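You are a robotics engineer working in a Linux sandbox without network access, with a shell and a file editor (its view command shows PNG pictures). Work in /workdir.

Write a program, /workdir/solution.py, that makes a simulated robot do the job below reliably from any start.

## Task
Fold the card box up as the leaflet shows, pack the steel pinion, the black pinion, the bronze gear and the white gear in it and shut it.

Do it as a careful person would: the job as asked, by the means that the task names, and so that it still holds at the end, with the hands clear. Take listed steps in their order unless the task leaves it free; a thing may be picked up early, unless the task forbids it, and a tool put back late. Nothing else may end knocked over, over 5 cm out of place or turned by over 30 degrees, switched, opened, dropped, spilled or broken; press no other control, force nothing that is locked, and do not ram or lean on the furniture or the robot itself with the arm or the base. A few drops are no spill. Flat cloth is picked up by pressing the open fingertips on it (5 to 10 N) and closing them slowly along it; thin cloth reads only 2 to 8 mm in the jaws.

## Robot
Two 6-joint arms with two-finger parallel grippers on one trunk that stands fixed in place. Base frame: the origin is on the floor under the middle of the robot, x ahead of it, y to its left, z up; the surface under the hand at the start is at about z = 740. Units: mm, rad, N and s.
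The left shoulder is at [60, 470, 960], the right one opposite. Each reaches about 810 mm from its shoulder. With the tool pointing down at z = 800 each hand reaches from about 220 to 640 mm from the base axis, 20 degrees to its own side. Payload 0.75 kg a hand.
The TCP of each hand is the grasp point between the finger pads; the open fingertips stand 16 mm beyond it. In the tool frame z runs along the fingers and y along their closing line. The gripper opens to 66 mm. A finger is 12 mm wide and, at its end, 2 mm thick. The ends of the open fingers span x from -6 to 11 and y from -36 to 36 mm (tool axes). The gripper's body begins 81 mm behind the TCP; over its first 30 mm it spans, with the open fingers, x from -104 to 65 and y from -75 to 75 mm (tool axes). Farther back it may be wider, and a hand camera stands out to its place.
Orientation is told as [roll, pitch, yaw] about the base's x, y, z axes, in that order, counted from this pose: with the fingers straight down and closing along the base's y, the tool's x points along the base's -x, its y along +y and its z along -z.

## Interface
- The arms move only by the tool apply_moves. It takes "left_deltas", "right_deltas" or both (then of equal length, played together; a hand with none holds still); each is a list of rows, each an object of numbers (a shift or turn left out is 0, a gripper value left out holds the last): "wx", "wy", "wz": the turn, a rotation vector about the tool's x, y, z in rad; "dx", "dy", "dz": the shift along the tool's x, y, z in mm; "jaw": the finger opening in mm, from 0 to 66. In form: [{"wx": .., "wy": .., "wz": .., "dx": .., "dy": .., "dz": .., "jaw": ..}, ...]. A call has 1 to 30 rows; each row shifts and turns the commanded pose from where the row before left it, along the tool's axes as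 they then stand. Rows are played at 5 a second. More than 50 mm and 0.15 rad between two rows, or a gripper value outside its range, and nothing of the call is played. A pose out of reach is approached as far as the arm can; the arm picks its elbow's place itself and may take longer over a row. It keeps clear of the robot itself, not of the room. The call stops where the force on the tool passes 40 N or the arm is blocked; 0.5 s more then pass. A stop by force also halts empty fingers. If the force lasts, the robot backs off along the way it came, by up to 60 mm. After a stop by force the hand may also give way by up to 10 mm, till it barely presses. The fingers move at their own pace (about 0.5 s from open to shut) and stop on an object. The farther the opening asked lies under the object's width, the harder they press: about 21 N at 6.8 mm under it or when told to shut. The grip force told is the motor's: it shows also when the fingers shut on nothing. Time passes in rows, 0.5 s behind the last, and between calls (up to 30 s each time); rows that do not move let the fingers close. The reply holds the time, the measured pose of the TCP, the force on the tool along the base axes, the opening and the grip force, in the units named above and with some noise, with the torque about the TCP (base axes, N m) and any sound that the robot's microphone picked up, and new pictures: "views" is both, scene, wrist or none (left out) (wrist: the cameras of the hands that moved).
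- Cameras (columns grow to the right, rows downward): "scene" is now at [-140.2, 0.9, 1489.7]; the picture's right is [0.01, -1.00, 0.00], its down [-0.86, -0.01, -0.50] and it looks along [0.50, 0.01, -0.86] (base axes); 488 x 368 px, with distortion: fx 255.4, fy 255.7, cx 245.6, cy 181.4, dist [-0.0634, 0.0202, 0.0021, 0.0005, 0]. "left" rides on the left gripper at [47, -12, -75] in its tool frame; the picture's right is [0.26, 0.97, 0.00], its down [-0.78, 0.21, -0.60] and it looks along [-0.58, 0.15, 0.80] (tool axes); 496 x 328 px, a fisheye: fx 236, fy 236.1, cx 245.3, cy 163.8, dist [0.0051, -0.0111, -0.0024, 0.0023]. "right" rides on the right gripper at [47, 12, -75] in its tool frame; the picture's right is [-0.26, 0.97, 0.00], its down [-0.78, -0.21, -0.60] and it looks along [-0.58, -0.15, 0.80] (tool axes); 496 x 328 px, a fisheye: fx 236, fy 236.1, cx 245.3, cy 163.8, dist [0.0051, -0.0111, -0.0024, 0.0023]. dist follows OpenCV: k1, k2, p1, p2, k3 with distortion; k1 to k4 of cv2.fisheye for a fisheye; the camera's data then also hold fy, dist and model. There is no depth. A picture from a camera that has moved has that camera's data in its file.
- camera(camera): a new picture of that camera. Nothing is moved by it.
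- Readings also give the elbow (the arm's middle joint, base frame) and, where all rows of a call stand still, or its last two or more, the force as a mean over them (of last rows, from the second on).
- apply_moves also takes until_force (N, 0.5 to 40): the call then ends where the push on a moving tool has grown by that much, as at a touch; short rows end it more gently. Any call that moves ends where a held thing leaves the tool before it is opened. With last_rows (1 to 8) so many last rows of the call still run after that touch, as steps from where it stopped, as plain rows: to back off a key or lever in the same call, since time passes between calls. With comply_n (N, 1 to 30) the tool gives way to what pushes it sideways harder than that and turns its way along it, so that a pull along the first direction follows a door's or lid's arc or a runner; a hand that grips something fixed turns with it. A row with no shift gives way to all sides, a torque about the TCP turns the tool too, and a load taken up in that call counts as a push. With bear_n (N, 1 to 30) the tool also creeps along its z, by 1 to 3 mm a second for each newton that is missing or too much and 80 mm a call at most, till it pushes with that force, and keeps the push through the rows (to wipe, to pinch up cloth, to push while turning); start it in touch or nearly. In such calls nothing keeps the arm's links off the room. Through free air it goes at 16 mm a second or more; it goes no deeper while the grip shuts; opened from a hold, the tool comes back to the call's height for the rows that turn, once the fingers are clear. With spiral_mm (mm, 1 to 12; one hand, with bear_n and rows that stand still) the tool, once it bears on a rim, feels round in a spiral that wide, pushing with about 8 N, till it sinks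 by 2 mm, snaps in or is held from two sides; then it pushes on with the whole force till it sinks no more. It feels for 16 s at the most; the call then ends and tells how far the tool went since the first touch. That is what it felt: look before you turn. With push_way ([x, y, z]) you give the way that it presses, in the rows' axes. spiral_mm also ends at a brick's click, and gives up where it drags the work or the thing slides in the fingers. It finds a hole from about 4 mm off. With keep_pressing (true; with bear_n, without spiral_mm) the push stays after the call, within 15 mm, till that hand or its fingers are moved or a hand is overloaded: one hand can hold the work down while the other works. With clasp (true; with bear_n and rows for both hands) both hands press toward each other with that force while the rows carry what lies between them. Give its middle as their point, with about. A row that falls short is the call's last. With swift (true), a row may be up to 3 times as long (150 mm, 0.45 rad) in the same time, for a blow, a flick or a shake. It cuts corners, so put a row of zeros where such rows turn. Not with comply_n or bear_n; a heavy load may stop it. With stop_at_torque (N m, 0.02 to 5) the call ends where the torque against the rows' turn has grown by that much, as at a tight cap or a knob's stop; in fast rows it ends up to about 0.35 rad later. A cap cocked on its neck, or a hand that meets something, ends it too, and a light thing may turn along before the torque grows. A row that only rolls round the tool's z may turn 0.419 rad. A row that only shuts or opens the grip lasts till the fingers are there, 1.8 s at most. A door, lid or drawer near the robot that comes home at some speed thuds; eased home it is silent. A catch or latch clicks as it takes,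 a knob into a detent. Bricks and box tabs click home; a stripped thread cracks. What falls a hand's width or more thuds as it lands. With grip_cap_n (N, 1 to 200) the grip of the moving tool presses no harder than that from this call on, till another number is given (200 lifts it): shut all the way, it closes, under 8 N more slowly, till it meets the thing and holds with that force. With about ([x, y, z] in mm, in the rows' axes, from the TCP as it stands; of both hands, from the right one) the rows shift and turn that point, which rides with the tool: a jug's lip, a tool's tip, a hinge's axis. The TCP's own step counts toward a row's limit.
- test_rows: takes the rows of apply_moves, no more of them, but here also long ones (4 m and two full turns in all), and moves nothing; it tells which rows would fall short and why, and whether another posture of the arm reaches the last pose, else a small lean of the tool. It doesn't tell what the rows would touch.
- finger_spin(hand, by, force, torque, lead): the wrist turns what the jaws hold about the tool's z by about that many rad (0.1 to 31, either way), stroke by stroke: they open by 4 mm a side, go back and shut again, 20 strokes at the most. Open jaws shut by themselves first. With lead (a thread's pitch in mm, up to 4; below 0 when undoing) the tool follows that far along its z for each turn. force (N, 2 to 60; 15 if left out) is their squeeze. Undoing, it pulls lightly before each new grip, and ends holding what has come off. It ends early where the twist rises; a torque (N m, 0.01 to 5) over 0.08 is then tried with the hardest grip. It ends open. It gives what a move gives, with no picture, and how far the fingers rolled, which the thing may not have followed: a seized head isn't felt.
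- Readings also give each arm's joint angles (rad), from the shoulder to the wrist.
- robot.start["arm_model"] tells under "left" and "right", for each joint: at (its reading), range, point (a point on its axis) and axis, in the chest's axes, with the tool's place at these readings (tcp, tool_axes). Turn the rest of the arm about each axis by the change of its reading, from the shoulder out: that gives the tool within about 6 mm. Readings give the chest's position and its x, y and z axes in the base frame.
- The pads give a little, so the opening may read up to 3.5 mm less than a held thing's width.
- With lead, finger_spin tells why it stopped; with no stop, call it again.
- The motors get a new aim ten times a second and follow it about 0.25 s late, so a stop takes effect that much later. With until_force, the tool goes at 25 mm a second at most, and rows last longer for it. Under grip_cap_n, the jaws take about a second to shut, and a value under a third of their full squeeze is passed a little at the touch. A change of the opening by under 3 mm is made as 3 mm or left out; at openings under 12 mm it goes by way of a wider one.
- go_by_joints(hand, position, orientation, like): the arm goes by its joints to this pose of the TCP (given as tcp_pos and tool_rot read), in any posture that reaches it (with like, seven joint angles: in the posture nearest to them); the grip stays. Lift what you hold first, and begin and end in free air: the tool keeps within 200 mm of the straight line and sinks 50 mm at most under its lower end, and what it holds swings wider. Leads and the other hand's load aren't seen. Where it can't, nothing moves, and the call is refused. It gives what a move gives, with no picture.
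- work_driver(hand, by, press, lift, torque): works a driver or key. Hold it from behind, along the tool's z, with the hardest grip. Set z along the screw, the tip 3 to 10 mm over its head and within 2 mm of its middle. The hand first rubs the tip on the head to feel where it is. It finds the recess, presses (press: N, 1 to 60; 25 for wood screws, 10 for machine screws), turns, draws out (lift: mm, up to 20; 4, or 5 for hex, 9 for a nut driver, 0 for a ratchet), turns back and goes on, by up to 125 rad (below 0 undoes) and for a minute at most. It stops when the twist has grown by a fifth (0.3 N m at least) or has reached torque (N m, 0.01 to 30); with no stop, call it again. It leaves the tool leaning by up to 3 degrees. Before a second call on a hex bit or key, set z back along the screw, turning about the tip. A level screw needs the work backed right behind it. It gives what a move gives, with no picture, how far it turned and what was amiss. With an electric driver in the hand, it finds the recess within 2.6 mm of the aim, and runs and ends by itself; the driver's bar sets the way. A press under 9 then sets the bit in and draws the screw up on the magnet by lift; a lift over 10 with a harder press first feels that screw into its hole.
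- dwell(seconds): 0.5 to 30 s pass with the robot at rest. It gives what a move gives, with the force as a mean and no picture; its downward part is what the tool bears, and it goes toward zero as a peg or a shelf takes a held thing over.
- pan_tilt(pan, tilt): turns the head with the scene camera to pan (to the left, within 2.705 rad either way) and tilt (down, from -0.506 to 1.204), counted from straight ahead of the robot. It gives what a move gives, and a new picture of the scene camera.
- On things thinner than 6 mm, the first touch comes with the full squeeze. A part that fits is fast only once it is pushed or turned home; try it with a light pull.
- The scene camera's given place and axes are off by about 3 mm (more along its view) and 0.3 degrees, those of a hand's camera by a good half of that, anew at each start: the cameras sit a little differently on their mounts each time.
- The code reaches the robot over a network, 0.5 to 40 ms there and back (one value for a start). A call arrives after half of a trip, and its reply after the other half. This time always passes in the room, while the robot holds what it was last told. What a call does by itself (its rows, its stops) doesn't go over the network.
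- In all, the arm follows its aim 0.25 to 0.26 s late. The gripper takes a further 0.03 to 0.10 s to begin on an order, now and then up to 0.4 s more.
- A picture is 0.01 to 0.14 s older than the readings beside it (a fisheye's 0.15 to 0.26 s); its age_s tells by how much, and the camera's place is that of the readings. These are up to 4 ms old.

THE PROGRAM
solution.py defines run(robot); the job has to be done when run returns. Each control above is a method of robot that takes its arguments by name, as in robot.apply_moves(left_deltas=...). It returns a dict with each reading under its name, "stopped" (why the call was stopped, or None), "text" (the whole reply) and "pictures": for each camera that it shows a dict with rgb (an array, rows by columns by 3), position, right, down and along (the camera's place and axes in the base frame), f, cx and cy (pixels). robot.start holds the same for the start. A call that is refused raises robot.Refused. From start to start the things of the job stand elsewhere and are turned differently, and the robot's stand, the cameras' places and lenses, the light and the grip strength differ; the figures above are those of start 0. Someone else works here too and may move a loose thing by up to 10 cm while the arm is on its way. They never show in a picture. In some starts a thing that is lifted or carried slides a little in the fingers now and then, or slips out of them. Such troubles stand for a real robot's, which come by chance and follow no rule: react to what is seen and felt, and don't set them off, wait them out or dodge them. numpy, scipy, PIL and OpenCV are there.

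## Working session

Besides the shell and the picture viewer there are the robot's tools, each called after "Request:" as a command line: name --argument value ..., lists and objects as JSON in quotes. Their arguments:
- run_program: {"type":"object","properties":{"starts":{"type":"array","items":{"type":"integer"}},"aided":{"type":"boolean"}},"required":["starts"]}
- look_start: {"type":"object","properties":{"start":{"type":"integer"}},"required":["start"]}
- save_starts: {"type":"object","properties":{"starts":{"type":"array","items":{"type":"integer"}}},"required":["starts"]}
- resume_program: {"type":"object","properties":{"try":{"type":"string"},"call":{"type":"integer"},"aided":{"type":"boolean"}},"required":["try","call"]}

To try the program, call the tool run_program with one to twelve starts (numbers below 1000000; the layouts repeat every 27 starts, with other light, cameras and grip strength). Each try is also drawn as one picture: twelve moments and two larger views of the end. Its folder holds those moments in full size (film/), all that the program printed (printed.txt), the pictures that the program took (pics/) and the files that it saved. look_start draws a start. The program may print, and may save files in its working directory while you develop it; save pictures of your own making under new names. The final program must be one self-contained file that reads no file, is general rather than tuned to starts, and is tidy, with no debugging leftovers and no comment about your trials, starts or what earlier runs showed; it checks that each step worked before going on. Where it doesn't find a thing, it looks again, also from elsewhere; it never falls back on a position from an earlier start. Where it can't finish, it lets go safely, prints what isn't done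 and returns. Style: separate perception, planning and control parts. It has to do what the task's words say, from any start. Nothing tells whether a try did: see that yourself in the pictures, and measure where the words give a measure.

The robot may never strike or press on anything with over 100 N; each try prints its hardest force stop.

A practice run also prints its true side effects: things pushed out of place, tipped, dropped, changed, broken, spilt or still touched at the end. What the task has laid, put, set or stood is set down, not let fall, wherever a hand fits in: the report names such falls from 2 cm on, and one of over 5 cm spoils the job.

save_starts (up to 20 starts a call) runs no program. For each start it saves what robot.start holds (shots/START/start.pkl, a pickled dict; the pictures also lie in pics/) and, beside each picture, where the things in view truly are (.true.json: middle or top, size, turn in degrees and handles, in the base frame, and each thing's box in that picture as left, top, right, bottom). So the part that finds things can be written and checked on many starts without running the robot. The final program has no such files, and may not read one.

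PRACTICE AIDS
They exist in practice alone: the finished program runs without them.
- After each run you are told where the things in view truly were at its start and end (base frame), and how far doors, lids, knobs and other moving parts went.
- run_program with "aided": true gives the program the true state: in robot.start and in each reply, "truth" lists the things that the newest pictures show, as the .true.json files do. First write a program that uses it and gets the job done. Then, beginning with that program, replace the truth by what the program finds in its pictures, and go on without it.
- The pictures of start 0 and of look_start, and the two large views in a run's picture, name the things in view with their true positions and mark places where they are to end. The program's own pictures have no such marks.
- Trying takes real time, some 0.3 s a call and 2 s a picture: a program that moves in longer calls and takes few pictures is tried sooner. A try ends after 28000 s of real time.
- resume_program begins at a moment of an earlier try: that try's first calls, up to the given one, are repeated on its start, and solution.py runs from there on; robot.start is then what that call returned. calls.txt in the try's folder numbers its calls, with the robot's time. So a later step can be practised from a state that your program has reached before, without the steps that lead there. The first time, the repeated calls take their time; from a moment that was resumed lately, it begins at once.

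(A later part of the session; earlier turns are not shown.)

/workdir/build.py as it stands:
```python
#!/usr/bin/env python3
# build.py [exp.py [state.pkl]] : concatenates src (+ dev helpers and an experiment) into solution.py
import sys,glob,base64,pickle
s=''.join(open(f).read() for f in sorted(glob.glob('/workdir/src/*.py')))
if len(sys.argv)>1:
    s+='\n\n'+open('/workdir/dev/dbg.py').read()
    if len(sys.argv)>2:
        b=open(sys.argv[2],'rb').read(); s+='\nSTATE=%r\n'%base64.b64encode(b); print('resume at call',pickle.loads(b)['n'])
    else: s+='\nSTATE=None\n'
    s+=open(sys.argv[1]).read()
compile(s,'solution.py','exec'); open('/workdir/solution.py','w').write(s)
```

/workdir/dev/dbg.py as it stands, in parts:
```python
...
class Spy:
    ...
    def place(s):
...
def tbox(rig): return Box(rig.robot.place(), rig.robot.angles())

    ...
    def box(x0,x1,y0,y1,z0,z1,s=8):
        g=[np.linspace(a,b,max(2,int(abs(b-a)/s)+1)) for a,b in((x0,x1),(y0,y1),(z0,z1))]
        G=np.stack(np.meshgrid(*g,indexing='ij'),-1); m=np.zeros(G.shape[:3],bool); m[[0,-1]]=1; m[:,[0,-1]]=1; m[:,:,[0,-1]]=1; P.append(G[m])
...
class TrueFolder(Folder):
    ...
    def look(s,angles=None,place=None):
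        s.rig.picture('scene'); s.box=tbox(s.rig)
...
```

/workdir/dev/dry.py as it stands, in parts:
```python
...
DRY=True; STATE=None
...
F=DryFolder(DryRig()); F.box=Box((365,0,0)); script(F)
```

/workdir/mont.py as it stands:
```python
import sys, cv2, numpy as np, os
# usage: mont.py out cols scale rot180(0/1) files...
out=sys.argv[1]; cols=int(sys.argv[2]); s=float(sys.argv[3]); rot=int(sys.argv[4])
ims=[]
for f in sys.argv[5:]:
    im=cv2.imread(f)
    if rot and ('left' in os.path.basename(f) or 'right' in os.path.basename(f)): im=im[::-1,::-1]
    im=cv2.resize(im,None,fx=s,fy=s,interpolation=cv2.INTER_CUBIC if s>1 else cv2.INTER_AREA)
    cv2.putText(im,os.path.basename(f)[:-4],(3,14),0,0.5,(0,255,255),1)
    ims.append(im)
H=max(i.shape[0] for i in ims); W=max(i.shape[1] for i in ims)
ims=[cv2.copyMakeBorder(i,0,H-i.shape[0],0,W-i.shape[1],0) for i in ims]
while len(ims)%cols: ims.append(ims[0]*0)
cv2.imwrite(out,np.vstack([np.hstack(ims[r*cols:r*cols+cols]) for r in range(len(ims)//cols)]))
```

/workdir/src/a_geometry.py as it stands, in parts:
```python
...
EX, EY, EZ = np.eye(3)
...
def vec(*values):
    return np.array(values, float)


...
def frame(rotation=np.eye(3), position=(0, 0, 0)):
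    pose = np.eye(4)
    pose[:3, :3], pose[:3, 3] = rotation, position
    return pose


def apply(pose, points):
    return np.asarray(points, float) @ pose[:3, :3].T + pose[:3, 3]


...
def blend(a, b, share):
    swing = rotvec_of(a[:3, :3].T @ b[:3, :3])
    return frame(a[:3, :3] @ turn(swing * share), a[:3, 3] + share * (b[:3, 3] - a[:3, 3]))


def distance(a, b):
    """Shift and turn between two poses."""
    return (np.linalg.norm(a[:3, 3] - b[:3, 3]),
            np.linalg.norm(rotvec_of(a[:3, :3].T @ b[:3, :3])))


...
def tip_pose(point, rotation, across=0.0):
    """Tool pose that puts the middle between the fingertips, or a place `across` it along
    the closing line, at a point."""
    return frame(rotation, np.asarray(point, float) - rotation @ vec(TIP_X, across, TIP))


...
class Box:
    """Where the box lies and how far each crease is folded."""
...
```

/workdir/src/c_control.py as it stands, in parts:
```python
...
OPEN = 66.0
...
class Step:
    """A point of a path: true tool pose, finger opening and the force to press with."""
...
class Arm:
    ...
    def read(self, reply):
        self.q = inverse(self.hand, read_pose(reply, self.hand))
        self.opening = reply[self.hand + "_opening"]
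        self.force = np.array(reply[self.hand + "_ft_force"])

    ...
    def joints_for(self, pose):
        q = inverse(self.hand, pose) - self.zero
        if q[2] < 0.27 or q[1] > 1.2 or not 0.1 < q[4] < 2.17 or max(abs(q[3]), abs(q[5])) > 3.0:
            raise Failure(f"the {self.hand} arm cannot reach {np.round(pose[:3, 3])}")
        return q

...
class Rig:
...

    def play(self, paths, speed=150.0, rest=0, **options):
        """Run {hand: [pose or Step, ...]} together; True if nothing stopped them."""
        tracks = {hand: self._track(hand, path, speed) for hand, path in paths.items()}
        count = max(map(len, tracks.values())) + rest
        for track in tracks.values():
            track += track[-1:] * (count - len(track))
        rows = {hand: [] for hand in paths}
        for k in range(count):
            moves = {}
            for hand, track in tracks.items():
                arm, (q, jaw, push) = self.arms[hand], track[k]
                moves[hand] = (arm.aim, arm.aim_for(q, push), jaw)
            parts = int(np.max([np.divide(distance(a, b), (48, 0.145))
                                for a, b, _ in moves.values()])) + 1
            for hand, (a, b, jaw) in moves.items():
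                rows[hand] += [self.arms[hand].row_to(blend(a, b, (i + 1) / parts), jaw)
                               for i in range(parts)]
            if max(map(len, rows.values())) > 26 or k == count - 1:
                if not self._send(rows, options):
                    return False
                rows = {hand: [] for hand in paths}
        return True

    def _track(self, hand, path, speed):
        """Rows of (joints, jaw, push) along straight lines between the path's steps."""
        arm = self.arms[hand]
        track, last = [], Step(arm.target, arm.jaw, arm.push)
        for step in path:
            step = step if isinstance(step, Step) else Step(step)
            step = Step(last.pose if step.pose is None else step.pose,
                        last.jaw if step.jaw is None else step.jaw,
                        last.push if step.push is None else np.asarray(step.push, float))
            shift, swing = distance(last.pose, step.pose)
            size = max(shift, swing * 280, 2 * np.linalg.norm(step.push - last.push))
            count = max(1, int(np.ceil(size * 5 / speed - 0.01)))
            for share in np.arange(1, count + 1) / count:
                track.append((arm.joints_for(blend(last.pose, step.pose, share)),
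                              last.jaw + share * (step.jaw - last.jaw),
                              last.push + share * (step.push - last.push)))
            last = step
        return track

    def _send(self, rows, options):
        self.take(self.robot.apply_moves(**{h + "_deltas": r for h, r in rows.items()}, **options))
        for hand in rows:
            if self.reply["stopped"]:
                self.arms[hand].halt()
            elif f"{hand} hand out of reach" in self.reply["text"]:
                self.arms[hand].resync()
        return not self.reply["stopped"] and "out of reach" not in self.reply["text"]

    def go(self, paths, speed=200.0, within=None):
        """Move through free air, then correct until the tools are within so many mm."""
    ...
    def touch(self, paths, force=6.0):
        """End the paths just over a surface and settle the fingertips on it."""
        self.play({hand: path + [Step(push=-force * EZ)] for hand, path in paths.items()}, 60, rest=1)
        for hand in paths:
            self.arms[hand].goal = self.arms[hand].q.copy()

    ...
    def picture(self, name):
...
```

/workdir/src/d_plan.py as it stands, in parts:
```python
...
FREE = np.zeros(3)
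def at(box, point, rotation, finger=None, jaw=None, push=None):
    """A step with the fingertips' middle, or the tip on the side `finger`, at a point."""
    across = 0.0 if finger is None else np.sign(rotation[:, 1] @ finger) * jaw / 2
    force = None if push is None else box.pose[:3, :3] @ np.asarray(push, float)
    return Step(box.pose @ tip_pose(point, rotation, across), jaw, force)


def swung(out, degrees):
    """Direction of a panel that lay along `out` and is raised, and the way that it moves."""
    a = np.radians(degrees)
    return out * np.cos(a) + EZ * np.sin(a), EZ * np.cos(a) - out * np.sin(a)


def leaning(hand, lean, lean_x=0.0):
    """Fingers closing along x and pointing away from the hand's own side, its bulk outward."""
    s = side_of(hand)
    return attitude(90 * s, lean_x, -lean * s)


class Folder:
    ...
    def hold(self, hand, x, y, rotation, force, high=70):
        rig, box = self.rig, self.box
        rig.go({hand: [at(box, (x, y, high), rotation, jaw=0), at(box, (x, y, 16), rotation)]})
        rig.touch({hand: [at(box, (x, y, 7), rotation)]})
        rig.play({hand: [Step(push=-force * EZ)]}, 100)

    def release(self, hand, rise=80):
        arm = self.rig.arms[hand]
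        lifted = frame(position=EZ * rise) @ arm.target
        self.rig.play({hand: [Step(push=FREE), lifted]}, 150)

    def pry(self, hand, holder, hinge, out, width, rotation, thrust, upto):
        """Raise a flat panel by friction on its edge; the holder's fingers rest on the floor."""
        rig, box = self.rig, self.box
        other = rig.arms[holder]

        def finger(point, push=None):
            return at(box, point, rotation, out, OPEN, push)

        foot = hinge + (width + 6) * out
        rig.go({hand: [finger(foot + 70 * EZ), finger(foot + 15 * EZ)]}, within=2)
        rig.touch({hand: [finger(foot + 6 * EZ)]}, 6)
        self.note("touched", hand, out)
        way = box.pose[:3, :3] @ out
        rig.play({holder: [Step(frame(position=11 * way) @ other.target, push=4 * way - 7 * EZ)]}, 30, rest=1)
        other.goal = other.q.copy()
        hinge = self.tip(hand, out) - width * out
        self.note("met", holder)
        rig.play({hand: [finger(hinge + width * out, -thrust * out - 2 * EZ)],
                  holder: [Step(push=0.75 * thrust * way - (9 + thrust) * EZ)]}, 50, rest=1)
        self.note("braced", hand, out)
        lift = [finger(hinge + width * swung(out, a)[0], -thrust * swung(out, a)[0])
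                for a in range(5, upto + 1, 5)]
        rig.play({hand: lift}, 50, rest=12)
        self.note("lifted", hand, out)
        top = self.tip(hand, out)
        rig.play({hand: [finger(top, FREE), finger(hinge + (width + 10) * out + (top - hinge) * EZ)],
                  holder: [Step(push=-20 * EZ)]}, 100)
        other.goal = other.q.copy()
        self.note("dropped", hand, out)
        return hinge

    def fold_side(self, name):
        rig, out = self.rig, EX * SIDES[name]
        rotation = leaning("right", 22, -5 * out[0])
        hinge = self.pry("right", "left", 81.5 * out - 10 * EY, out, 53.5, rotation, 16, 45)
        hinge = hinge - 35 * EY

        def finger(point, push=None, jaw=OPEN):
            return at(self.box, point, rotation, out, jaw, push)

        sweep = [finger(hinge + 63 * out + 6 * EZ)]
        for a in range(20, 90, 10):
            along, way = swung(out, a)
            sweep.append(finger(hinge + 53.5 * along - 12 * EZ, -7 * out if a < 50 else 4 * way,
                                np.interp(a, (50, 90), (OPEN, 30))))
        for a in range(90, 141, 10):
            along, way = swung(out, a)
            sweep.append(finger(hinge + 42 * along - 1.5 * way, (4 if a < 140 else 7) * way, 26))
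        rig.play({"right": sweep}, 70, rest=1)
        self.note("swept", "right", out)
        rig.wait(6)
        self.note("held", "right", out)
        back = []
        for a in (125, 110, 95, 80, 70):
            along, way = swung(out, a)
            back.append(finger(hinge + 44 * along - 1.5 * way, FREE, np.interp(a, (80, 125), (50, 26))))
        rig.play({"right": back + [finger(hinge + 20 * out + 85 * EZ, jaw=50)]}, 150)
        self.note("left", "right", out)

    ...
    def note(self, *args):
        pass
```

Request:
run_program --starts '[0]' --aided true

```text
start 0: the program crashed; ended at 76 s after 47 calls; force stops 0; side effects: none; picture: runs/019_start0/film.png
truly, at the start (base frame, mm): card box middle [381.0, 28.0, 741.0], turned 0.0 degrees; steel pinion middle [606.0, 103.0, 749.0], turned -39.0 degrees; card box inside top [381.0, 29.0, 743.0], turned 0.0 degrees; black pinion middle [591.0, 231.0, 749.0], turned 88.0 degrees; bronze gear middle [583.0, 299.0, 749.0], turned -73.0 degrees; white gear middle [583.0, -101.0, 749.0], turned 9.0 degrees; card box front wall middle [380.0, -81.0, 741.0], turned to -0.0 degrees (shut 90.0, open 0.0); card box wall top middle [380.0, -110.0, 741.0], turned to -0.0 degrees (shut 90.0, open 0.0); card box inner wall middle [380.0, -140.0, 741.0], turned to -0.0 degrees (shut 90.0, open 0.0); card box left front ear middle [272.0, -79.0, 741.0], turned to -0.0 degrees (shut 90.0, open 0.0); card box left side middle [273.0, 29.0, 741.0], turned to -0.0 degrees (shut 90.0, open 0.0); card box right front ear middle [488.0, -81.0, 741.0], turned to -0.0 degrees (shut 90.0, open 0.0); card box lid middle [383.0, 239.0, 741.0], turned to 0.0 degrees (shut 90.0, open 0.0);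 card box back wall middle [382.0, 136.0, 741.0], turned to -0.0 degrees (shut 90.0, open 0.0); card box right side middle [489.0, 27.0, 741.0], turned to -0.0 degrees (shut 90.0, open 0.0); card box left lid wing middle [285.0, 243.0, 741.0], turned to 0.0 degrees (shut 90.0, open 0.0)
truly, at the end (base frame, mm): card box middle [363.0, 2.0, 741.0], turned -2.0 degrees; steel pinion middle [606.0, 103.0, 749.0], turned -39.0 degrees; card box inside top [363.0, 4.0, 743.0], turned -2.0 degrees; black pinion middle [591.0, 231.0, 749.0], turned 88.0 degrees; card box back wall middle [367.0, 110.0, 742.0], turned to 0.0 degrees (shut 90.0, open 0.0); card box right side middle [450.0, -1.0, 768.0], turned to 79.5 degrees (shut 90.0, open 0.0); card box right front ear middle [447.0, -108.0, 767.0], turned to -1.1 degrees (shut 90.0, open 0.0); card box right back ear middle [454.0, 107.0, 767.0], turned to -1.1 degrees (shut 90.0, open 0.0); card box left side middle [255.0, 6.0, 742.0], turned to 0.7 degrees (shut 90.0, open 0.0); card box left back ear middle [259.0, 113.0, 742.0], turned to 0.1 degrees (shut 90.0, open 0.0); card box front wall middle [360.0, -106.0, 742.0], turned to 0.2 degrees (shut 90.0, open 0.0); card box wall top middle [359.0, -136.0, 742.0], turned to -0.0 degrees (shut 90.0, open 0.0); card box inner wall middle [358.0, -165.0, 742.0], turned to -0.0 degrees (shut 90.0, open 0.0); card box left front ear middle [252.0, -102.0, 742.0], turned to -0.0 degrees (shut 90.0, open 0.0); card box lid middle [370.0, 213.0, 742.0], turned to -0.0 degrees (shut 90.0, open 0.0); card box right lid wing middle [468.0, 213.0, 742.0], turned to 0.1 degrees (shut 90.0, open 0.0)
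truly, parts that move: card box front wall turns from 90 (shut) to 0 (open) degrees: -0 at the start, -0 to 0.5 on the way, 0.2 at the end; card box wall top turns from 90 (shut) to 0 (open) degrees: -0 at the start, -0 to -0 on the way, -0 at the end; card box inner wall turns from 90 (shut) to 0 (open) degrees: -0 at the start, -0 to -0 on the way, -0 at the end; card box left front ear turns from 90 (shut) to 0 (open) degrees: -0 at the start, -0 to -0 on the way, -0 at the end; card box left side turns from 90 (shut) to 0 (open) degrees: -0 at the start, -0 to 0.7 on the way, 0.7 at the end; card box right front ear turns from 90 (shut) to 0 (open) degrees: -0 at the start, -3.3 to -0 on the way, -1.1 at the end; card box lid turns from 90 (shut) to 0 (open) degrees: 0 at the start, -0.2 to 0 on the way, -0 at the end; card box back wall turns from 90 (shut) to 0 (open) degrees: -0 at the start, -0 to 0.2 on the way, 0 at the end
== state placed at call 7
#10 hold L[ 0 20  5] e[ 0  0 -0] F[-1 -0  7] j0 box(390,3,741|-0.4 t0) 
#12 touched R[-141  -11    6] e[0 0 0] F[ 1 -2 11] j66 box(390,3,741|-0.4 t0) 
#13 met L[-12  22   5] e[0 0 0] F[12 -8 -0] j0 box(383,4,741|-0.2 t0) 
#14 braced R[-141  -11    6] e[ 1  0 -0] F[-11   5   3] j66 box(383,5,741|0.0 t0) 
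#15 lifted R[-109  -20   37] e[17 -9 -6] F[-0  1 -6] j66 box(381,5,741|1.6 t0) 
#16 dropped R[-152  -12   38] e[-1 -1  1] F[ 6  9 -6] j66 box(383,5,741|1.8 t0) 
#17 swept R[-52 -51  31] e[ 5 -5 -2] F[-8 -7  5] j26 box(383,5,741|1.6 t0) 
#18 held R[-50 -49  32] e[ 6 -4 -2] F[-6 -6  4] j26 box(383,5,741|1.8 t0) 
#19 left R[-107  -46   93] e[1 0 3] F[-1 -1 -7] j50 box(384,5,741|1.8 t0) 
== state near at call 21
#22 via  box(383,6,741|1.6 t0) 
#31 hold L[ 1 16  4] e[ 0 -0 -0] F[-8  9 11] j0 box(361,3,741|0.2 t0) 
#35 touched R[140  -9   5] e[0 0 0] F[-17 -15   8] j65 box(361,2,741|0.4 t0) 
#36 met L[12 16  5] e[0 0 0] F[-12   7   9] j0 box(367,2,741|0.7 t0) 
#37 braced R[139  -9   5] e[-1 -1  0] F[21  3 -4] j66 box(367,2,741|0.0 t0) 
#38 lifted R[124 -14  40] e[-0 -6 -3] F[25  9  2] j66 box(364,1,741|-1.8 t0) fS=41
#39 dropped R[150  -9  43] e[0 0 4] F[-17 -14   2] j66 box(364,1,741|-1.8 t0) fS=18
#40 swept R[ 54 -44  36] e[-2 -0  3] F[17 12 -2] j27 box(364,1,741|-1.8 t0) fS=136 fB=-2 fF=-2
#41 held R[ 53 -45  36] e[-3 -1  3] F[13  7 -3] j27 box(364,1,741|-1.8 t0) fS=136 fB=-3 fF=-3
#42 left R[107 -45  89] e[-0 -1 -0] F[-1 -1 -6] j50 box(364,1,741|-1.8 t0) fS=80 fB=-1 fF=-1
== state far at call 44
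#47 end  box(363,2,741|-1.9 t0) fS=80 fB=-1 fF=-1
== state end at call 47
Traceback (most recent call last):
  File "solution.py", line 652, in run
    try: script(F)
         ~~~~~~^^^
  File "solution.py", line 673, in script
    if not DRY: assert F.box.angles['far side']>70 and F.box.angles['near side']>70
                       ^^^^^^^^^^^^^^^^^^^^^^^^^^^^^^^^^^^^^^^^^^^^^^^^^^^^^^^^^^^^
AssertionError
```

```bash
cd /workdir && cat > dev/e2.py <<'EOF'
def script(F):
    rig=F.rig; box=F.box; out=-EX
    h=leaning('left',26)
    F.hold('left',0,16,h,7,20); F.note('hold','left')
    for rot in (leaning('right',22,5),leaning('right',10,5),leaning('right',0,5)):
        f=lambda p,push=None: at(box,p,rot,out,OPEN,push)
        foot=vec(-141,-25,0)
        rig.go({'right':[f(foot+15*EZ)]},within=2); F.note('above','right',out)
        for P in (6,12,18):
            rig.touch({'right':[f(foot+6*EZ)] if P==6 else []},P); F.note('touch %d'%P,'right',out)
        rig.picture('right')
        F.release('right',15)
EOF
./build.py dev/e2.py runs/019_start0/state_placed.pkl
```

```text
resume at call 7
```

Request:
resume_program --try "019_start0" --call 7 --aided true

```text
start 0: the program ran to its end; ended at 35 s after 29 calls; force stops 0; side effects: sb box is still touched; picture: runs/020_start0/film.png
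truly, at the start (base frame, mm): card box middle [381.0, 28.0, 741.0], turned 0.0 degrees; steel pinion middle [606.0, 103.0, 749.0], turned -39.0 degrees; card box inside top [381.0, 29.0, 743.0], turned 0.0 degrees; black pinion middle [591.0, 231.0, 749.0], turned 88.0 degrees; bronze gear middle [583.0, 299.0, 749.0], turned -73.0 degrees; white gear middle [583.0, -101.0, 749.0], turned 9.0 degrees; card box front wall middle [380.0, -81.0, 741.0], turned to -0.0 degrees (shut 90.0, open 0.0); card box wall top middle [380.0, -110.0, 741.0], turned to -0.0 degrees (shut 90.0, open 0.0); card box inner wall middle [380.0, -140.0, 741.0], turned to -0.0 degrees (shut 90.0, open 0.0); card box left front ear middle [272.0, -79.0, 741.0], turned to -0.0 degrees (shut 90.0, open 0.0); card box left side middle [273.0, 29.0, 741.0], turned to -0.0 degrees (shut 90.0, open 0.0); card box right front ear middle [488.0, -81.0, 741.0], turned to -0.0 degrees (shut 90.0, open 0.0); card box lid middle [383.0, 239.0, 741.0], turned to 0.0 degrees (shut 90.0, open 0.0); card box back wall middle [382.0, 136.0, 741.0], turned to -0.0 degrees (shut 90.0, open 0.0); card box right side middle [489.0, 27.0, 741.0], turned to -0.0 degrees (shut 90.0, open 0.0); card box left lid wing middle [285.0, 243.0, 741.0], turned to 0.0 degrees (shut 90.0, open 0.0)
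truly, at the end (base frame, mm): card box middle [389.0, 3.0, 741.0], turned 0.0 degrees; steel pinion middle [606.0, 103.0, 749.0], turned -39.0 degrees; card box inside top [389.0, 5.0, 743.0], turned 0.0 degrees; white gear middle [583.0, -101.0, 749.0], turned 9.0 degrees; card box left side middle [281.0, 3.0, 742.0], turned to 0.1 degrees (shut 90.0, open 0.0); card box back wall middle [389.0, 111.0, 741.0], turned to 0.0 degrees (shut 90.0, open 0.0); card box left front ear middle [281.0, -104.0, 742.0], turned to -0.0 degrees (shut 90.0, open 0.0); card box right side middle [497.0, 3.0, 742.0], turned to 0.1 degrees (shut 90.0, open 0.0); card box right back ear middle [497.0, 110.0, 742.0], turned to 0.1 degrees (shut 90.0, open 0.0); card box left back ear middle [281.0, 111.0, 742.0], turned to 0.1 degrees (shut 90.0, open 0.0); card box front wall middle [389.0, -105.0, 742.0], turned to 0.0 degrees (shut 90.0, open 0.0); card box wall top middle [389.0, -135.0, 742.0], turned to -0.0 degrees (shut 90.0, open 0.0); card box right front ear middle [497.0, -105.0, 742.0], turned to -0.0 degrees (shut 90.0, open 0.0); card box inner wall middle [389.0, -165.0, 742.0], turned to -0.0 degrees (shut 90.0, open 0.0); card box lid middle [389.0, 214.0, 741.0], turned to -0.0 degrees (shut 90.0, open 0.0); card box right lid wing middle [487.0, 217.0, 742.0], turned to 0.0 degrees (shut 90.0, open 0.0)
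truly, parts that move: card box front wall turns from 90 (shut) to 0 (open) degrees: -0 at the start, -0 to -0 on the way, 0 at the end; card box wall top turns from 90 (shut) to 0 (open) degrees: -0 at the start, -0 to -0 on the way, -0 at the end; card box inner wall turns from 90 (shut) to 0 (open) degrees: -0 at the start, -0 to -0 on the way, -0 at the end; card box left front ear turns from 90 (shut) to 0 (open) degrees: -0 at the start, -0 to -0 on the way, -0 at the end; card box left side turns from 90 (shut) to 0 (open) degrees: -0 at the start, -0 to 0.1 on the way, 0.1 at the end; card box right front ear turns from 90 (shut) to 0 (open) degrees: -0 at the start, -0 to -0 on the way, -0 at the end; card box lid turns from 90 (shut) to 0 (open) degrees: 0 at the start, 0 to 0 on the way, -0 at the end; card box back wall turns from 90 (shut) to 0 (open) degrees: -0 at the start, -0 to 0.1 on the way, 0 at the end
#10 hold L[ 1 20  5] e[ 0  0 -0] F[-4  2  8] j0 box(389,3,741|0.0 t0) 
#15 above R[-139  -23   16] e[2 1 1] F[-1 -1  4] j66 box(389,3,741|0.0 t0) 
#16 touch 6 R[-141  -25    5] e[0 0 0] F[-5 -9 12] j66 box(389,3,741|0.0 t0) 
#17 touch 12 R[-141  -25    5] e[0 0 0] F[-1 -4 20] j66 box(389,3,741|0.0 t0) 
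#18 touch 18 R[-141  -25    5] e[0 0 0] F[-3 -5 22] j66 box(389,3,741|0.0 t0) 
#21 above R[-141  -25   14] e[-0 -0 -1] F[ -5 -11   3] j66 box(389,3,741|0.0 t0) 
#22 touch 6 R[-141  -26    4] e[0 0 0] F[-3 -7  9] j66 box(389,3,741|0.0 t0) 
#23 touch 12 R[-141  -26    4] e[0 0 0] F[-2 -4 16] j66 box(389,3,741|0.0 t0) 
#24 touch 18 R[-141  -26    4] e[0 0 0] F[-0 -0 23] j66 box(389,3,741|0.0 t0) 
#28 above R[-141  -25   15] e[-0  0 -0] F[ -6 -12   2] j66 box(389,3,741|0.0 t0) 
#29 touch 6 R[-141  -25    3] e[0 0 0] F[-1 -4  8] j66 box(389,3,741|0.0 t0) 
#30 touch 12 R[-141  -25    3] e[0 0 0] F[ -7 -14  16] j66 box(389,3,741|0.0 t0) 
#31 touch 18 R[-142  -25    3] e[0 0 0] F[ -5 -14  20] j66 box(389,3,741|0.0 t0) 
#36 end  box(389,3,741|0.0 t0) 
== state end at call 36
```

```bash
cd /workdir && python3 mont.py tmp/a.png 3 1.2 1 $(ls runs/020_start0/pics/*_right.png | tail -4 | head -3)
```

```text
(no output)
```

View /workdir/tmp/a.png

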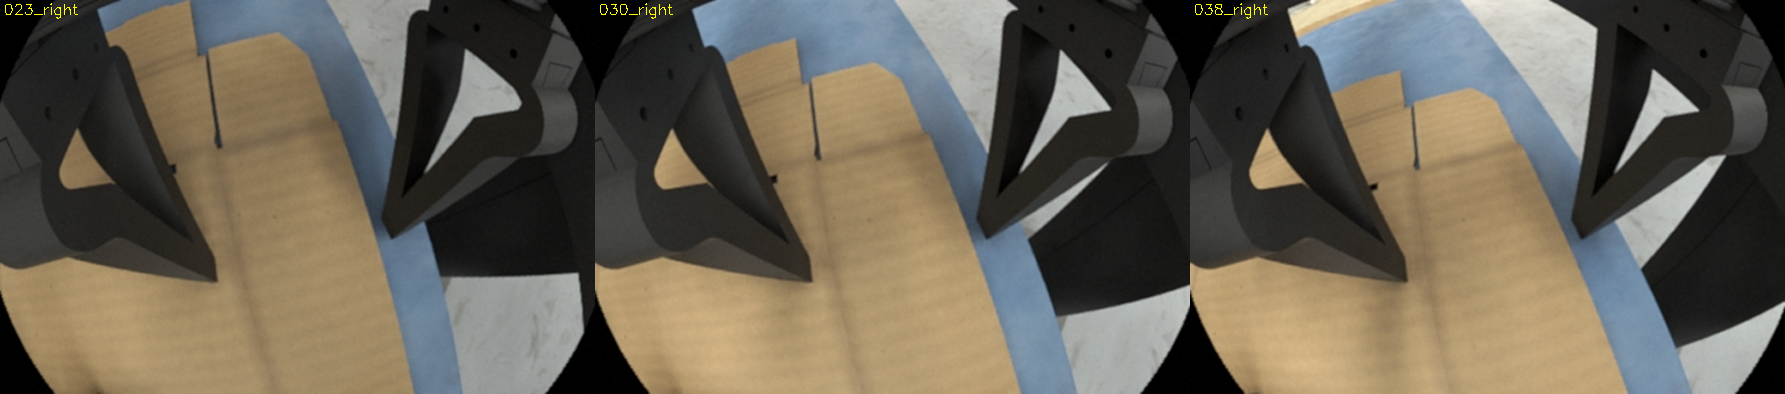

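```bash
cd /workdir && python3 - <<'EOF'
s=open('/workdir/src/d_plan.py').read()
a=s.index('        rig.play({hand: [finger(hinge + width * out, -thrust'); b=s.index('        self.note("lifted"')
s=s[:a]+'''        rig.play({hand: [finger(hinge + (width - 1.5) * out, -thrust * out)],
                  holder: [Step(push=0.75 * thrust * way - (9 + thrust) * EZ)]}, 50, rest=1)
        self.note("braced", hand, out)
        rises = [0.7, 1.4, 1.4, 1.4, 2.2, 3, 4, 5, 6.5, 8, 10]
        rises += list(np.arange(13, width * np.sin(np.radians(upto)) + 1, 3))
        lift = []
        for rise in rises:
            along = swung(out, np.degrees(np.arcsin(rise / width)))[0]
            lift.append(finger(hinge + (width - 1.5) * along, -thrust * along))
        rig.play({hand: lift}, 50, rest=12 if upto > 25 else 1)
'''+s[b:]
open('/workdir/src/d_plan.py','w').write(s)
EOF
cat > dev/e2.py <<'EOF'
def script(F):
    rig=F.rig; note=F.note
    F.note=lambda l,*a: note(l,*a) if l in ('lifted','end') else None
    h=leaning('left',26)
    for x,y,s,lx,ly,N in ((388,0,-1,5,22,16),(388,0,-1,5,22,12),(388,0,-1,5,10,16),(400,0,-1,12,22,16),(388,40,-1,5,22,16),(388,-40,-1,5,22,16),(388,-40,-1,5,22,10),(360,0,1,5,22,16),(360,0,1,5,22,10),(360,-40,1,5,22,16),(360,20,1,5,30,16)):
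        rig.go({'right':[at(F.box,(s*60,-130,100),leaning('right',20))]})
        F.hold('left',0,14,h,6,20)
        F.rig.play({'left':[frame(position=vec(x,y,0)-vec(*F.box.place[:2],0))@F.rig.arms['left'].target]},60,rest=1)
        F.release('left',20); F.look()
        F.hold('left',0,18,h,7,20); out=s*EX; print(x,y,s,lx,ly,N,end=' ')
        F.pry('right','left',81.5*out-12*EY,out,53.5,leaning('right',ly,-lx*s),N,22)
        F.release('left',20); F.release('right',60); F.box=tbox(rig)
EOF
./build.py dev/e2.py runs/019_start0/state_placed.pkl
```

```text
resume at call 7
```

Request:
resume_program --try "019_start0" --call 7 --aided true

```text
start 0: the program crashed; ended at 184 s after 151 calls; force stops 0; side effects: sb box is still touched; picture: runs/021_start0/film.png
truly, at the start (base frame, mm): card box middle [381.0, 28.0, 741.0], turned 0.0 degrees; steel pinion middle [606.0, 103.0, 749.0], turned -39.0 degrees; card box inside top [381.0, 29.0, 743.0], turned 0.0 degrees; black pinion middle [591.0, 231.0, 749.0], turned 88.0 degrees; bronze gear middle [583.0, 299.0, 749.0], turned -73.0 degrees; white gear middle [583.0, -101.0, 749.0], turned 9.0 degrees; card box front wall middle [380.0, -81.0, 741.0], turned to -0.0 degrees (shut 90.0, open 0.0); card box wall top middle [380.0, -110.0, 741.0], turned to -0.0 degrees (shut 90.0, open 0.0); card box inner wall middle [380.0, -140.0, 741.0], turned to -0.0 degrees (shut 90.0, open 0.0); card box left front ear middle [272.0, -79.0, 741.0], turned to -0.0 degrees (shut 90.0, open 0.0); card box left side middle [273.0, 29.0, 741.0], turned to -0.0 degrees (shut 90.0, open 0.0); card box right front ear middle [488.0, -81.0, 741.0], turned to -0.0 degrees (shut 90.0, open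 0.0); card box lid middle [383.0, 239.0, 741.0], turned to 0.0 degrees (shut 90.0, open 0.0); card box back wall middle [382.0, 136.0, 741.0], turned to -0.0 degrees (shut 90.0, open 0.0); card box right side middle [489.0, 27.0, 741.0], turned to -0.0 degrees (shut 90.0, open 0.0); card box left lid wing middle [285.0, 243.0, 741.0], turned to 0.0 degrees (shut 90.0, open 0.0)
truly, at the end (base frame, mm): card box middle [365.0, -4.0, 741.0], turned 17.0 degrees; steel pinion middle [606.0, 103.0, 749.0], turned -39.0 degrees; card box inside top [364.0, -2.0, 743.0], turned 17.0 degrees; black pinion middle [591.0, 231.0, 749.0], turned 88.0 degrees; bronze gear middle [583.0, 299.0, 749.0], turned -73.0 degrees; white gear middle [583.0, -101.0, 749.0], turned 9.0 degrees; card box back wall middle [334.0, 100.0, 741.0], turned to 0.0 degrees (shut 90.0, open 0.0); card box right side middle [468.0, 27.0, 742.0], turned to 0.4 degrees (shut 90.0, open 0.0); card box left side middle [261.0, -34.0, 742.0], turned to 0.2 degrees (shut 90.0, open 0.0); card box inner wall middle [413.0, -164.0, 742.0], turned to 0.0 degrees (shut 90.0, open 0.0); card box right back ear middle [438.0, 130.0, 742.0], turned to 0.3 degrees (shut 90.0, open 0.0); card box wall top middle [404.0, -136.0, 742.0], turned to 0.0 degrees (shut 90.0, open 0.0); card box left back ear middle [231.0, 69.0, 742.0], turned to 0.5 degrees (shut 90.0, open 0.0); card box right front ear middle [499.0, -76.0, 742.0], turned to 0.3 degrees (shut 90.0, open 0.0); card box front wall middle [396.0, -107.0, 742.0], turned to -0.0 degrees (shut 90.0, open 0.0); card box left front ear middle [292.0, -137.0, 742.0], turned to 0.3 degrees (shut 90.0, open 0.0)
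truly, parts that move: card box front wall turns from 90 (shut) to 0 (open) degrees: -0 at the start, -0 to 0.5 on the way, -0 at the end; card box wall top turns from 90 (shut) to 0 (open) degrees: -0 at the start, -0 to -0 on the way, 0 at the end; card box inner wall turns from 90 (shut) to 0 (open) degrees: -0 at the start, -0 to -0 on the way, 0 at the end; card box left front ear turns from 90 (shut) to 0 (open) degrees: -0 at the start, -0 to 0.4 on the way, 0.3 at the end; card box left side turns from 90 (shut) to 0 (open) degrees: -0 at the start, -0 to 11.4 on the way, 0.2 at the end; card box right front ear turns from 90 (shut) to 0 (open) degrees: -0 at the start, -0 to 0.3 on the way, 0.3 at the end; card box lid turns from 90 (shut) to 0 (open) degrees: 0 at the start, -0.1 to 0 on the way, -0 at the end; card box back wall turns from 90 (shut) to 0 (open) degrees: -0 at the start, -0 to 0.1 on the way, 0 at the end
388 0 -1 5 22 16 #22 lifted R[-113  -20   25] e[24 -8  2] F[-1 -1 -8] j66 box(389,6,741|3.9 t0) 
388 0 -1 5 22 12 #43 lifted R[-116  -13   25] e[18 -3  2] F[-2 -1 -8] j66 box(389,4,741|5.6 t0) 
388 0 -1 5 10 16 #64 lifted R[-116  -18   23] e[22 -7  2] F[-1 -1 -6] j66 box(381,3,741|7.4 t0) nS=1
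400 0 -1 12 22 16 #85 lifted R[-133  -15   16] e[ 4 -4 -8] F[-12  -1  -9] j66 box(395,5,741|10.9 t0) nS=11
388 40 -1 5 22 16 #103 lifted R[-114  -19   25] e[22 -7  2] F[ 0  0 -7] j66 box(386,36,741|14.0 t0) 
388 -40 -1 5 22 16 #123 lifted R[-118  -17   24] e[21 -6  2] F[-1 -0 -7] j66 box(382,-35,741|15.5 t0) 
388 -40 -1 5 22 10 #142 lifted R[-123  -18   26] e[14 -5  4] F[-0  1 -7] j66 box(380,-39,741|16.6 t0) 
360 0 1 5 22 16 #158 end  box(365,-4,741|16.5 t0) 
== state end at call 158
Traceback (most recent call last):
  File "solution.py", line 656, in run
    try: script(F)
         ~~~~~~^^^
  File "solution.py", line 672, in script
    F.pry('right','left',81.5*out-12*EY,out,53.5,leaning('right',ly,-lx*s),N,22)
    ~~~~~^^^^^^^^^^^^^^^^^^^^^^^^^^^^^^^^^^^^^^^^^^^^^^^^^^^^^^^^^^^^^^^^^^^^^^^
  File "solution.py", line 481, in pry
    rig.go({hand: [finger(foot + 70 * EZ), finger(foot + 15 * EZ)]}, within=2)
    ~~~~~~^^^^^^^^^^^^^^^^^^^^^^^^^^^^^^^^^^^^^^^^^^^^^^^^^^^^^^^^^^^^^^^^^^^^
  File "solution.py", line 388, in go
    clear = self.play(paths, speed, rest=1 if within else 0)
  File "solution.py", line 337, in play
    tracks = {hand: self._track(hand, path, speed) for hand, path in paths.items()}
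                    ~~~~~~~~~~~^^^^^^^^^^^^^^^^^^^
  File "solution.py", line 371, in _track
    track.append((arm.joints_for(blend(last.pose, step.pose, share)),
                  ~~~~~~~~~~~~~~^^^^^^^^^^^^^^^^^^^^^^^^^^^^^^^^^^^^
  File "solution.py", line 289, in joints_for
    raise Failure(f"the {self.hand} arm cannot reach {np.round(pose[:3, 3])}")
<run_path>.Failure: the right arm cannot reach [476.   6. 826.]
```

```bash
cd /workdir
python3 - <<'EOF'
s=open('/workdir/src/d_plan.py').read()
s=s.replace('''    def pry(self''','''    def drag(self, place, spots):
        """Slide the box to a place under the fingertips of both hands."""
        rig, start = self.rig, self.box
        rotations = {hand: leaning(hand, 15, -10) for hand in spots}

        def over(box, hand, z):
            return tip_pose(apply(box.pose, (*spots[hand], z)), rotations[hand])

        rig.go({hand: [Step(over(start, hand, 90), 0), over(start, hand, 16)] for hand in spots})
        rig.touch({hand: [over(start, hand, 6)] for hand in spots}, 7)
        paths = {}
        for hand in spots:
            slip = rig.arms[hand].target @ np.linalg.inv(over(start, hand, 0))
            paths[hand] = []
            for share in np.arange(1, 7) / 6:
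                box = Box(start.place + share * (place - start.place))
                way = over(box, hand, 0)[:3, 3] - over(start, hand, 0)[:3, 3]
                pull = 2.5 * way / max(np.linalg.norm(way), 5)
                paths[hand].append(Step(slip @ over(box, hand, 0), push=pull - 7 * EZ))
        rig.play(paths, 70, rest=1, together=True)
        rig.play({hand: [Step(push=FREE), frame(position=75 * EZ) @ rig.arms[hand].target] for hand in spots})
        self.box = Box(place, start.angles)

    def pry(self''')
s=s.replace('leaning("right", 22, -5 * out[0])','leaning("right", 22, -15 * out[0])')
open('/workdir/src/d_plan.py','w').write(s)
s=open('/workdir/src/c_control.py').read()
a=s.index('    def play(self'); b=s.index('        count = max(map(len, tracks')
s=s[:a]+'''    def play(self, paths, speed=150.0, rest=0, together=False, **options):
        """Run {hand: [pose or Step, ...]}; True if nothing stopped the arms.

        With `together` the hands reach each of their steps at the same time.
        """
        legs = {hand: self._legs(hand, path, speed) for hand, path in paths.items()}
        if together:
            counts = np.max([[leg[2] for leg in way] for way in legs.values()], 0)
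            legs = {hand: [(a, b, n) for (a, b, _), n in zip(way, counts)] for hand, way in legs.items()}
        tracks = {hand: self._track(hand, way) for hand, way in legs.items()}
'''+s[b:]
a=s.index('    def _track(self'); b=s.index('    def _send(self')
s=s[:a]+'''    def _legs(self, hand, path, speed):
        """A path as (from, to, number of rows), with what its steps leave out filled in."""
        arm = self.arms[hand]
        legs, last = [], Step(arm.target, arm.jaw, arm.push)
        for step in path:
            step = step if isinstance(step, Step) else Step(step)
            step = Step(last.pose if step.pose is None else step.pose,
                        last.jaw if step.jaw is None else step.jaw,
                        last.push if step.push is None else np.asarray(step.push, float))
            shift, swing = distance(last.pose, step.pose)
            size = max(shift, swing * 280, 2 * np.linalg.norm(step.push - last.push))
            legs.append((last, step, max(1, int(np.ceil(size * 5 / speed - 0.01)))))
            last = step
        return legs

    def _track(self, hand, legs):
        """Rows of (joints, jaw, push) along straight lines."""
        return [(self.arms[hand].joints_for(blend(a.pose, b.pose, share)),
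                 a.jaw + share * (b.jaw - a.jaw), a.push + share * (b.push - a.push))
                for a, b, count in legs for share in np.arange(1, count + 1) / count]

'''+s[b:]
open('/workdir/src/c_control.py','w').write(s)
EOF
cat > dev/e2.py <<'EOF'
def script(F):
    rig=F.rig; note=F.note
    if not DRY: F.note=lambda l,*a: note(l,*a) if l in ('lifted','end') else None
    h=leaning('left',26)
    for x,y,s,lx,ly,N in ((405,0,-1,15,22,16),(405,0,-1,15,22,12),(405,40,-1,15,15,16),(405,-40,-1,15,22,16),(405,-40,-1,15,22,10),(350,-50,1,15,22,16),(350,-50,1,15,22,10),(350,-70,1,15,15,16)):
        F.drag(vec(x,y,0),{'left':(0,200),'right':(0,-60)}); F.look(); F.note('drag')
        rig.go({'right':[at(F.box,(s*60,-130,100),leaning('right',20))]})
        F.hold('left',0,18,h,7); out=s*EX; print(x,y,s,lx,ly,N,F.box.place[:2],np.degrees(F.box.place[2]).round(1),end=' ')
        F.pry('right','left',81.5*out-8*EY,out,53.5,leaning('right',ly,-lx*s),N,22)
        F.release('left',70); F.release('right',60); rig.go({'left':[at(F.box,(0,200,100),h)]}); F.look()
        if DRY and s>0: break
EOF
python3 dev/dry.py dev/e2.py | awk '/lifted|dropped|drag|touched/' | cut -c1-90 | sed -n '1,4p;21,24p'; ./build.py dev/e2.py runs/019_start0/state_placed.pkl
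```

```text
drag       t  8 hands 100 plate 133 table  41 reach 543 q4 0.8-1.6 roll 2.2 ltip:Lid=2 rti
405 0 -1 15 22 16 [405.   0.] 0.0 touched    t 17 hands  49 plate  21 table  34 reach 496 
lifted     t 23 hands  36 plate  23 table  35 reach 487 q4 0.3-0.6 roll 2.9 ltip:floor=2 r
dropped    t 24 hands  36 plate  16 table  39 reach 487 q4 0.3-0.6 roll 2.9 ltip:floor=2
drag       t144 hands  47 plate  16 table  39 reach 518 q4 0.2-1.1 roll 2.9 ltip:floor=2 l
350 -50 1 15 22 16 [350. -50.] 0.0 touched    t152 hands  49 plate 109 table  34 reach 561
lifted     t158 hands  36 plate 120 table  35 reach 558 q4 0.6-1.2 roll 2.2 ltip:floor=2 r
dropped    t160 hands  36 plate 120 table  39 reach 567 q4 0.6-1.2 roll 2.2 ltip:floor=2
resume at call 7
```

Request:
resume_program --try "019_start0" --call 7 --aided true

```text
start 0: the program crashed; ended at 25 s after 14 calls; force stops 0; side effects: sb box is still touched; picture: runs/022_start0/film.png
truly, at the start (base frame, mm): card box middle [381.0, 28.0, 741.0], turned 0.0 degrees; steel pinion middle [606.0, 103.0, 749.0], turned -39.0 degrees; card box inside top [381.0, 29.0, 743.0], turned 0.0 degrees; black pinion middle [591.0, 231.0, 749.0], turned 88.0 degrees; bronze gear middle [583.0, 299.0, 749.0], turned -73.0 degrees; white gear middle [583.0, -101.0, 749.0], turned 9.0 degrees; card box front wall middle [380.0, -81.0, 741.0], turned to -0.0 degrees (shut 90.0, open 0.0); card box wall top middle [380.0, -110.0, 741.0], turned to -0.0 degrees (shut 90.0, open 0.0); card box inner wall middle [380.0, -140.0, 741.0], turned to -0.0 degrees (shut 90.0, open 0.0); card box left front ear middle [272.0, -79.0, 741.0], turned to -0.0 degrees (shut 90.0, open 0.0); card box left side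 middle [273.0, 29.0, 741.0], turned to -0.0 degrees (shut 90.0, open 0.0); card box right front ear middle [488.0, -81.0, 741.0], turned to -0.0 degrees (shut 90.0, open 0.0); card box lid middle [383.0, 239.0, 741.0], turned to 0.0 degrees (shut 90.0, open 0.0); card box back wall middle [382.0, 136.0, 741.0], turned to -0.0 degrees (shut 90.0, open 0.0); card box right side middle [489.0, 27.0, 741.0], turned to -0.0 degrees (shut 90.0, open 0.0); card box left lid wing middle [285.0, 243.0, 741.0], turned to 0.0 degrees (shut 90.0, open 0.0)
truly, at the end (base frame, mm): card box middle [405.0, 1.0, 741.0], turned 0.0 degrees; steel pinion middle [606.0, 103.0, 749.0], turned -39.0 degrees; card box inside top [405.0, 3.0, 743.0], turned 0.0 degrees; white gear middle [583.0, -101.0, 749.0], turned 9.0 degrees; card box left side middle [297.0, 1.0, 742.0], turned to 0.1 degrees (shut 90.0, open 0.0); card box back wall middle [405.0, 110.0, 741.0], turned to 0.0 degrees (shut 90.0, open 0.0); card box left front ear middle [297.0, -106.0, 742.0], turned to 0.0 degrees (shut 90.0, open 0.0); card box right side middle [513.0, 1.0, 742.0], turned to 0.1 degrees (shut 90.0, open 0.0); card box left back ear middle [297.0, 109.0, 742.0], turned to 0.1 degrees (shut 90.0, open 0.0); card box right back ear middle [513.0, 109.0, 742.0], turned to 0.1 degrees (shut 90.0, open 0.0); card box front wall middle [405.0, -107.0, 742.0], turned to 0.1 degrees (shut 90.0, open 0.0); card box wall top middle [405.0, -137.0, 742.0], turned to 0.0 degrees (shut 90.0, open 0.0); card box right front ear middle [513.0, -106.0, 742.0], turned to 0.0 degrees (shut 90.0, open 0.0); card box lid middle [405.0, 213.0, 741.0], turned to -0.0 degrees (shut 90.0, open 0.0); card box inner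 wall middle [405.0, -166.0, 742.0], turned to -0.0 degrees (shut 90.0, open 0.0); card box left lid wing middle [308.0, 216.0, 742.0], turned to 0.0 degrees (shut 90.0, open 0.0)
truly, parts that move: card box front wall turns from 90 (shut) to 0 (open) degrees: -0 at the start, -0 to 0.1 on the way, 0.1 at the end; card box wall top turns from 90 (shut) to 0 (open) degrees: -0 at the start, -0 to -0 on the way, 0 at the end; card box inner wall turns from 90 (shut) to 0 (open) degrees: -0 at the start, -0 to -0 on the way, -0 at the end; card box left front ear turns from 90 (shut) to 0 (open) degrees: -0 at the start, -0 to -0 on the way, 0 at the end; card box left side turns from 90 (shut) to 0 (open) degrees: -0 at the start, -0 to 0.1 on the way, 0.1 at the end; card box right front ear turns from 90 (shut) to 0 (open) degrees: -0 at the start, -0 to -0 on the way, 0 at the end; card box lid turns from 90 (shut) to 0 (open) degrees: 0 at the start, 0 to 0 on the way, -0 at the end; card box back wall turns from 90 (shut) to 0 (open) degrees: -0 at the start, -0 to -0 on the way, 0 at the end
405 0 -1 15 22 16 [404.9   2.3] 0.1 #21 end  box(405,1,741|0.0 t0) 
== state end at call 21
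Traceback (most recent call last):
  File "solution.py", line 688, in run
    try: script(F)
         ~~~~~~^^^
  File "solution.py", line 702, in script
    F.pry('right','left',81.5*out-8*EY,out,53.5,leaning('right',ly,-lx*s),N,22)
    ~~~~~^^^^^^^^^^^^^^^^^^^^^^^^^^^^^^^^^^^^^^^^^^^^^^^^^^^^^^^^^^^^^^^^^^^^^^
  File "solution.py", line 514, in pry
    rig.touch({hand: [finger(foot + 6 * EZ)]}, 6)
    ~~~~~~~~~^^^^^^^^^^^^^^^^^^^^^^^^^^^^^^^^^^^^
  File "solution.py", line 413, in touch
    self.play({hand: path + [Step(push=-force * EZ)] for hand, path in paths.items()}, 60, rest=1)
    ~~~~~~~~~^^^^^^^^^^^^^^^^^^^^^^^^^^^^^^^^^^^^^^^^^^^^^^^^^^^^^^^^^^^^^^^^^^^^^^^^^^^^^^^^^^^^^
  File "solution.py", line 344, in play
    tracks = {hand: self._track(hand, way) for hand, way in legs.items()}
                    ~~~~~~~~~~~^^^^^^^^^^^
  File "solution.py", line 382, in _track
    return [(self.arms[hand].joints_for(blend(a.pose, b.pose, share)),
             ~~~~~~~~~~~~~~~~~~~~~~~~~~^^^^^^^^^^^^^^^^^^^^^^^^^^^^^^
  File "solution.py", line 289, in joints_for
    raise Failure(f"the {self.hand} arm cannot reach {np.round(pose[:3, 3])}")
<run_path>.Failure: the right arm cannot reach [292. -18. 767.]
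```

```bash
cd /workdir && python3 - <<'EOF'
s=open('/workdir/dev/e2.py').read()
import re
s=re.sub(r"in \(\(405.*\)\):","in ((405,50,-1,15,16,16),(405,50,-1,15,16,12),(405,70,-1,15,16,16),(405,30,-1,15,12,16),(405,50,-1,15,16,10),(350,-50,1,15,16,16),(350,-50,1,15,16,10),(350,-70,1,15,16,16)):",s)
s=s.replace("leaning('left',26)","leaning('left',28)").replace("rig.go({'right':[at(F.box,(s*60,-130,100),leaning('right',20))]})","rig.go({'right':[at(F.box,(s*60,-130,100),leaning('right',16))]}); F.note('via')")
open('/workdir/dev/e2.py','w').write(s)
EOF
python3 dev/dry.py dev/e2.py | awk '/lifted|dropped|drag|touched/' | cut -c1-110 | sed -n '1,4p;13,16p;21,24p'; ./build.py dev/e2.py runs/019_start0/state_placed.pkl
```

```text
drag       t  8 hands 100 plate 133 table  41 reach 557 q4 0.8-1.6 roll 2.3 ltip:Lid=2 rtip:Fr=2 rtip:floor=2
405 50 -1 15 16 16 [405.  50.] 0.0 touched    t 17 hands  47 plate  21 table  37 reach 486 q4 0.6-0.9 roll 3.0
lifted     t 23 hands  35 plate  23 table  37 reach 485 q4 0.6-0.6 roll 2.9 ltip:floor=2 rtip:nS=4
dropped    t 24 hands  35 plate  17 table  37 reach 485 q4 0.6-0.6 roll 3.0 ltip:floor=2
drag       t 90 hands  41 plate  17 table  37 reach 573 q4 0.5-1.3 roll 3.0 ltip:floor=2 ltip:Lid=2 rtip:floor
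405 30 -1 15 12 16 [405.  30.] 0.0 touched    t 98 hands  42 plate  21 table  37 reach 482 q4 0.6-0.9 roll 3.0
lifted     t105 hands  33 plate  23 table  37 reach 480 q4 0.6-0.7 roll 3.0 ltip:floor=2 rtip:nS=5
dropped    t106 hands  33 plate  18 table  37 reach 480 q4 0.6-0.7 roll 3.0 ltip:floor=2
drag       t145 hands  41 plate  17 table  37 reach 558 q4 0.6-1.2 roll 3.0 ltip:Bk=2 ltip:Fl=2 rtip:floor=2 l
350 -50 1 15 16 16 [350. -50.] 0.0 touched    t154 hands  47 plate 109 table  37 reach 575 q4 0.6-1.4 roll 2.2
lifted     t160 hands  35 plate 120 table  37 reach 571 q4 0.6-1.3 roll 2.1 ltip:floor=2 rtip:fS=4
dropped    t161 hands  35 plate 120 table  37 reach 580 q4 0.6-1.4 roll 2.1 ltip:floor=2
resume at call 7
```

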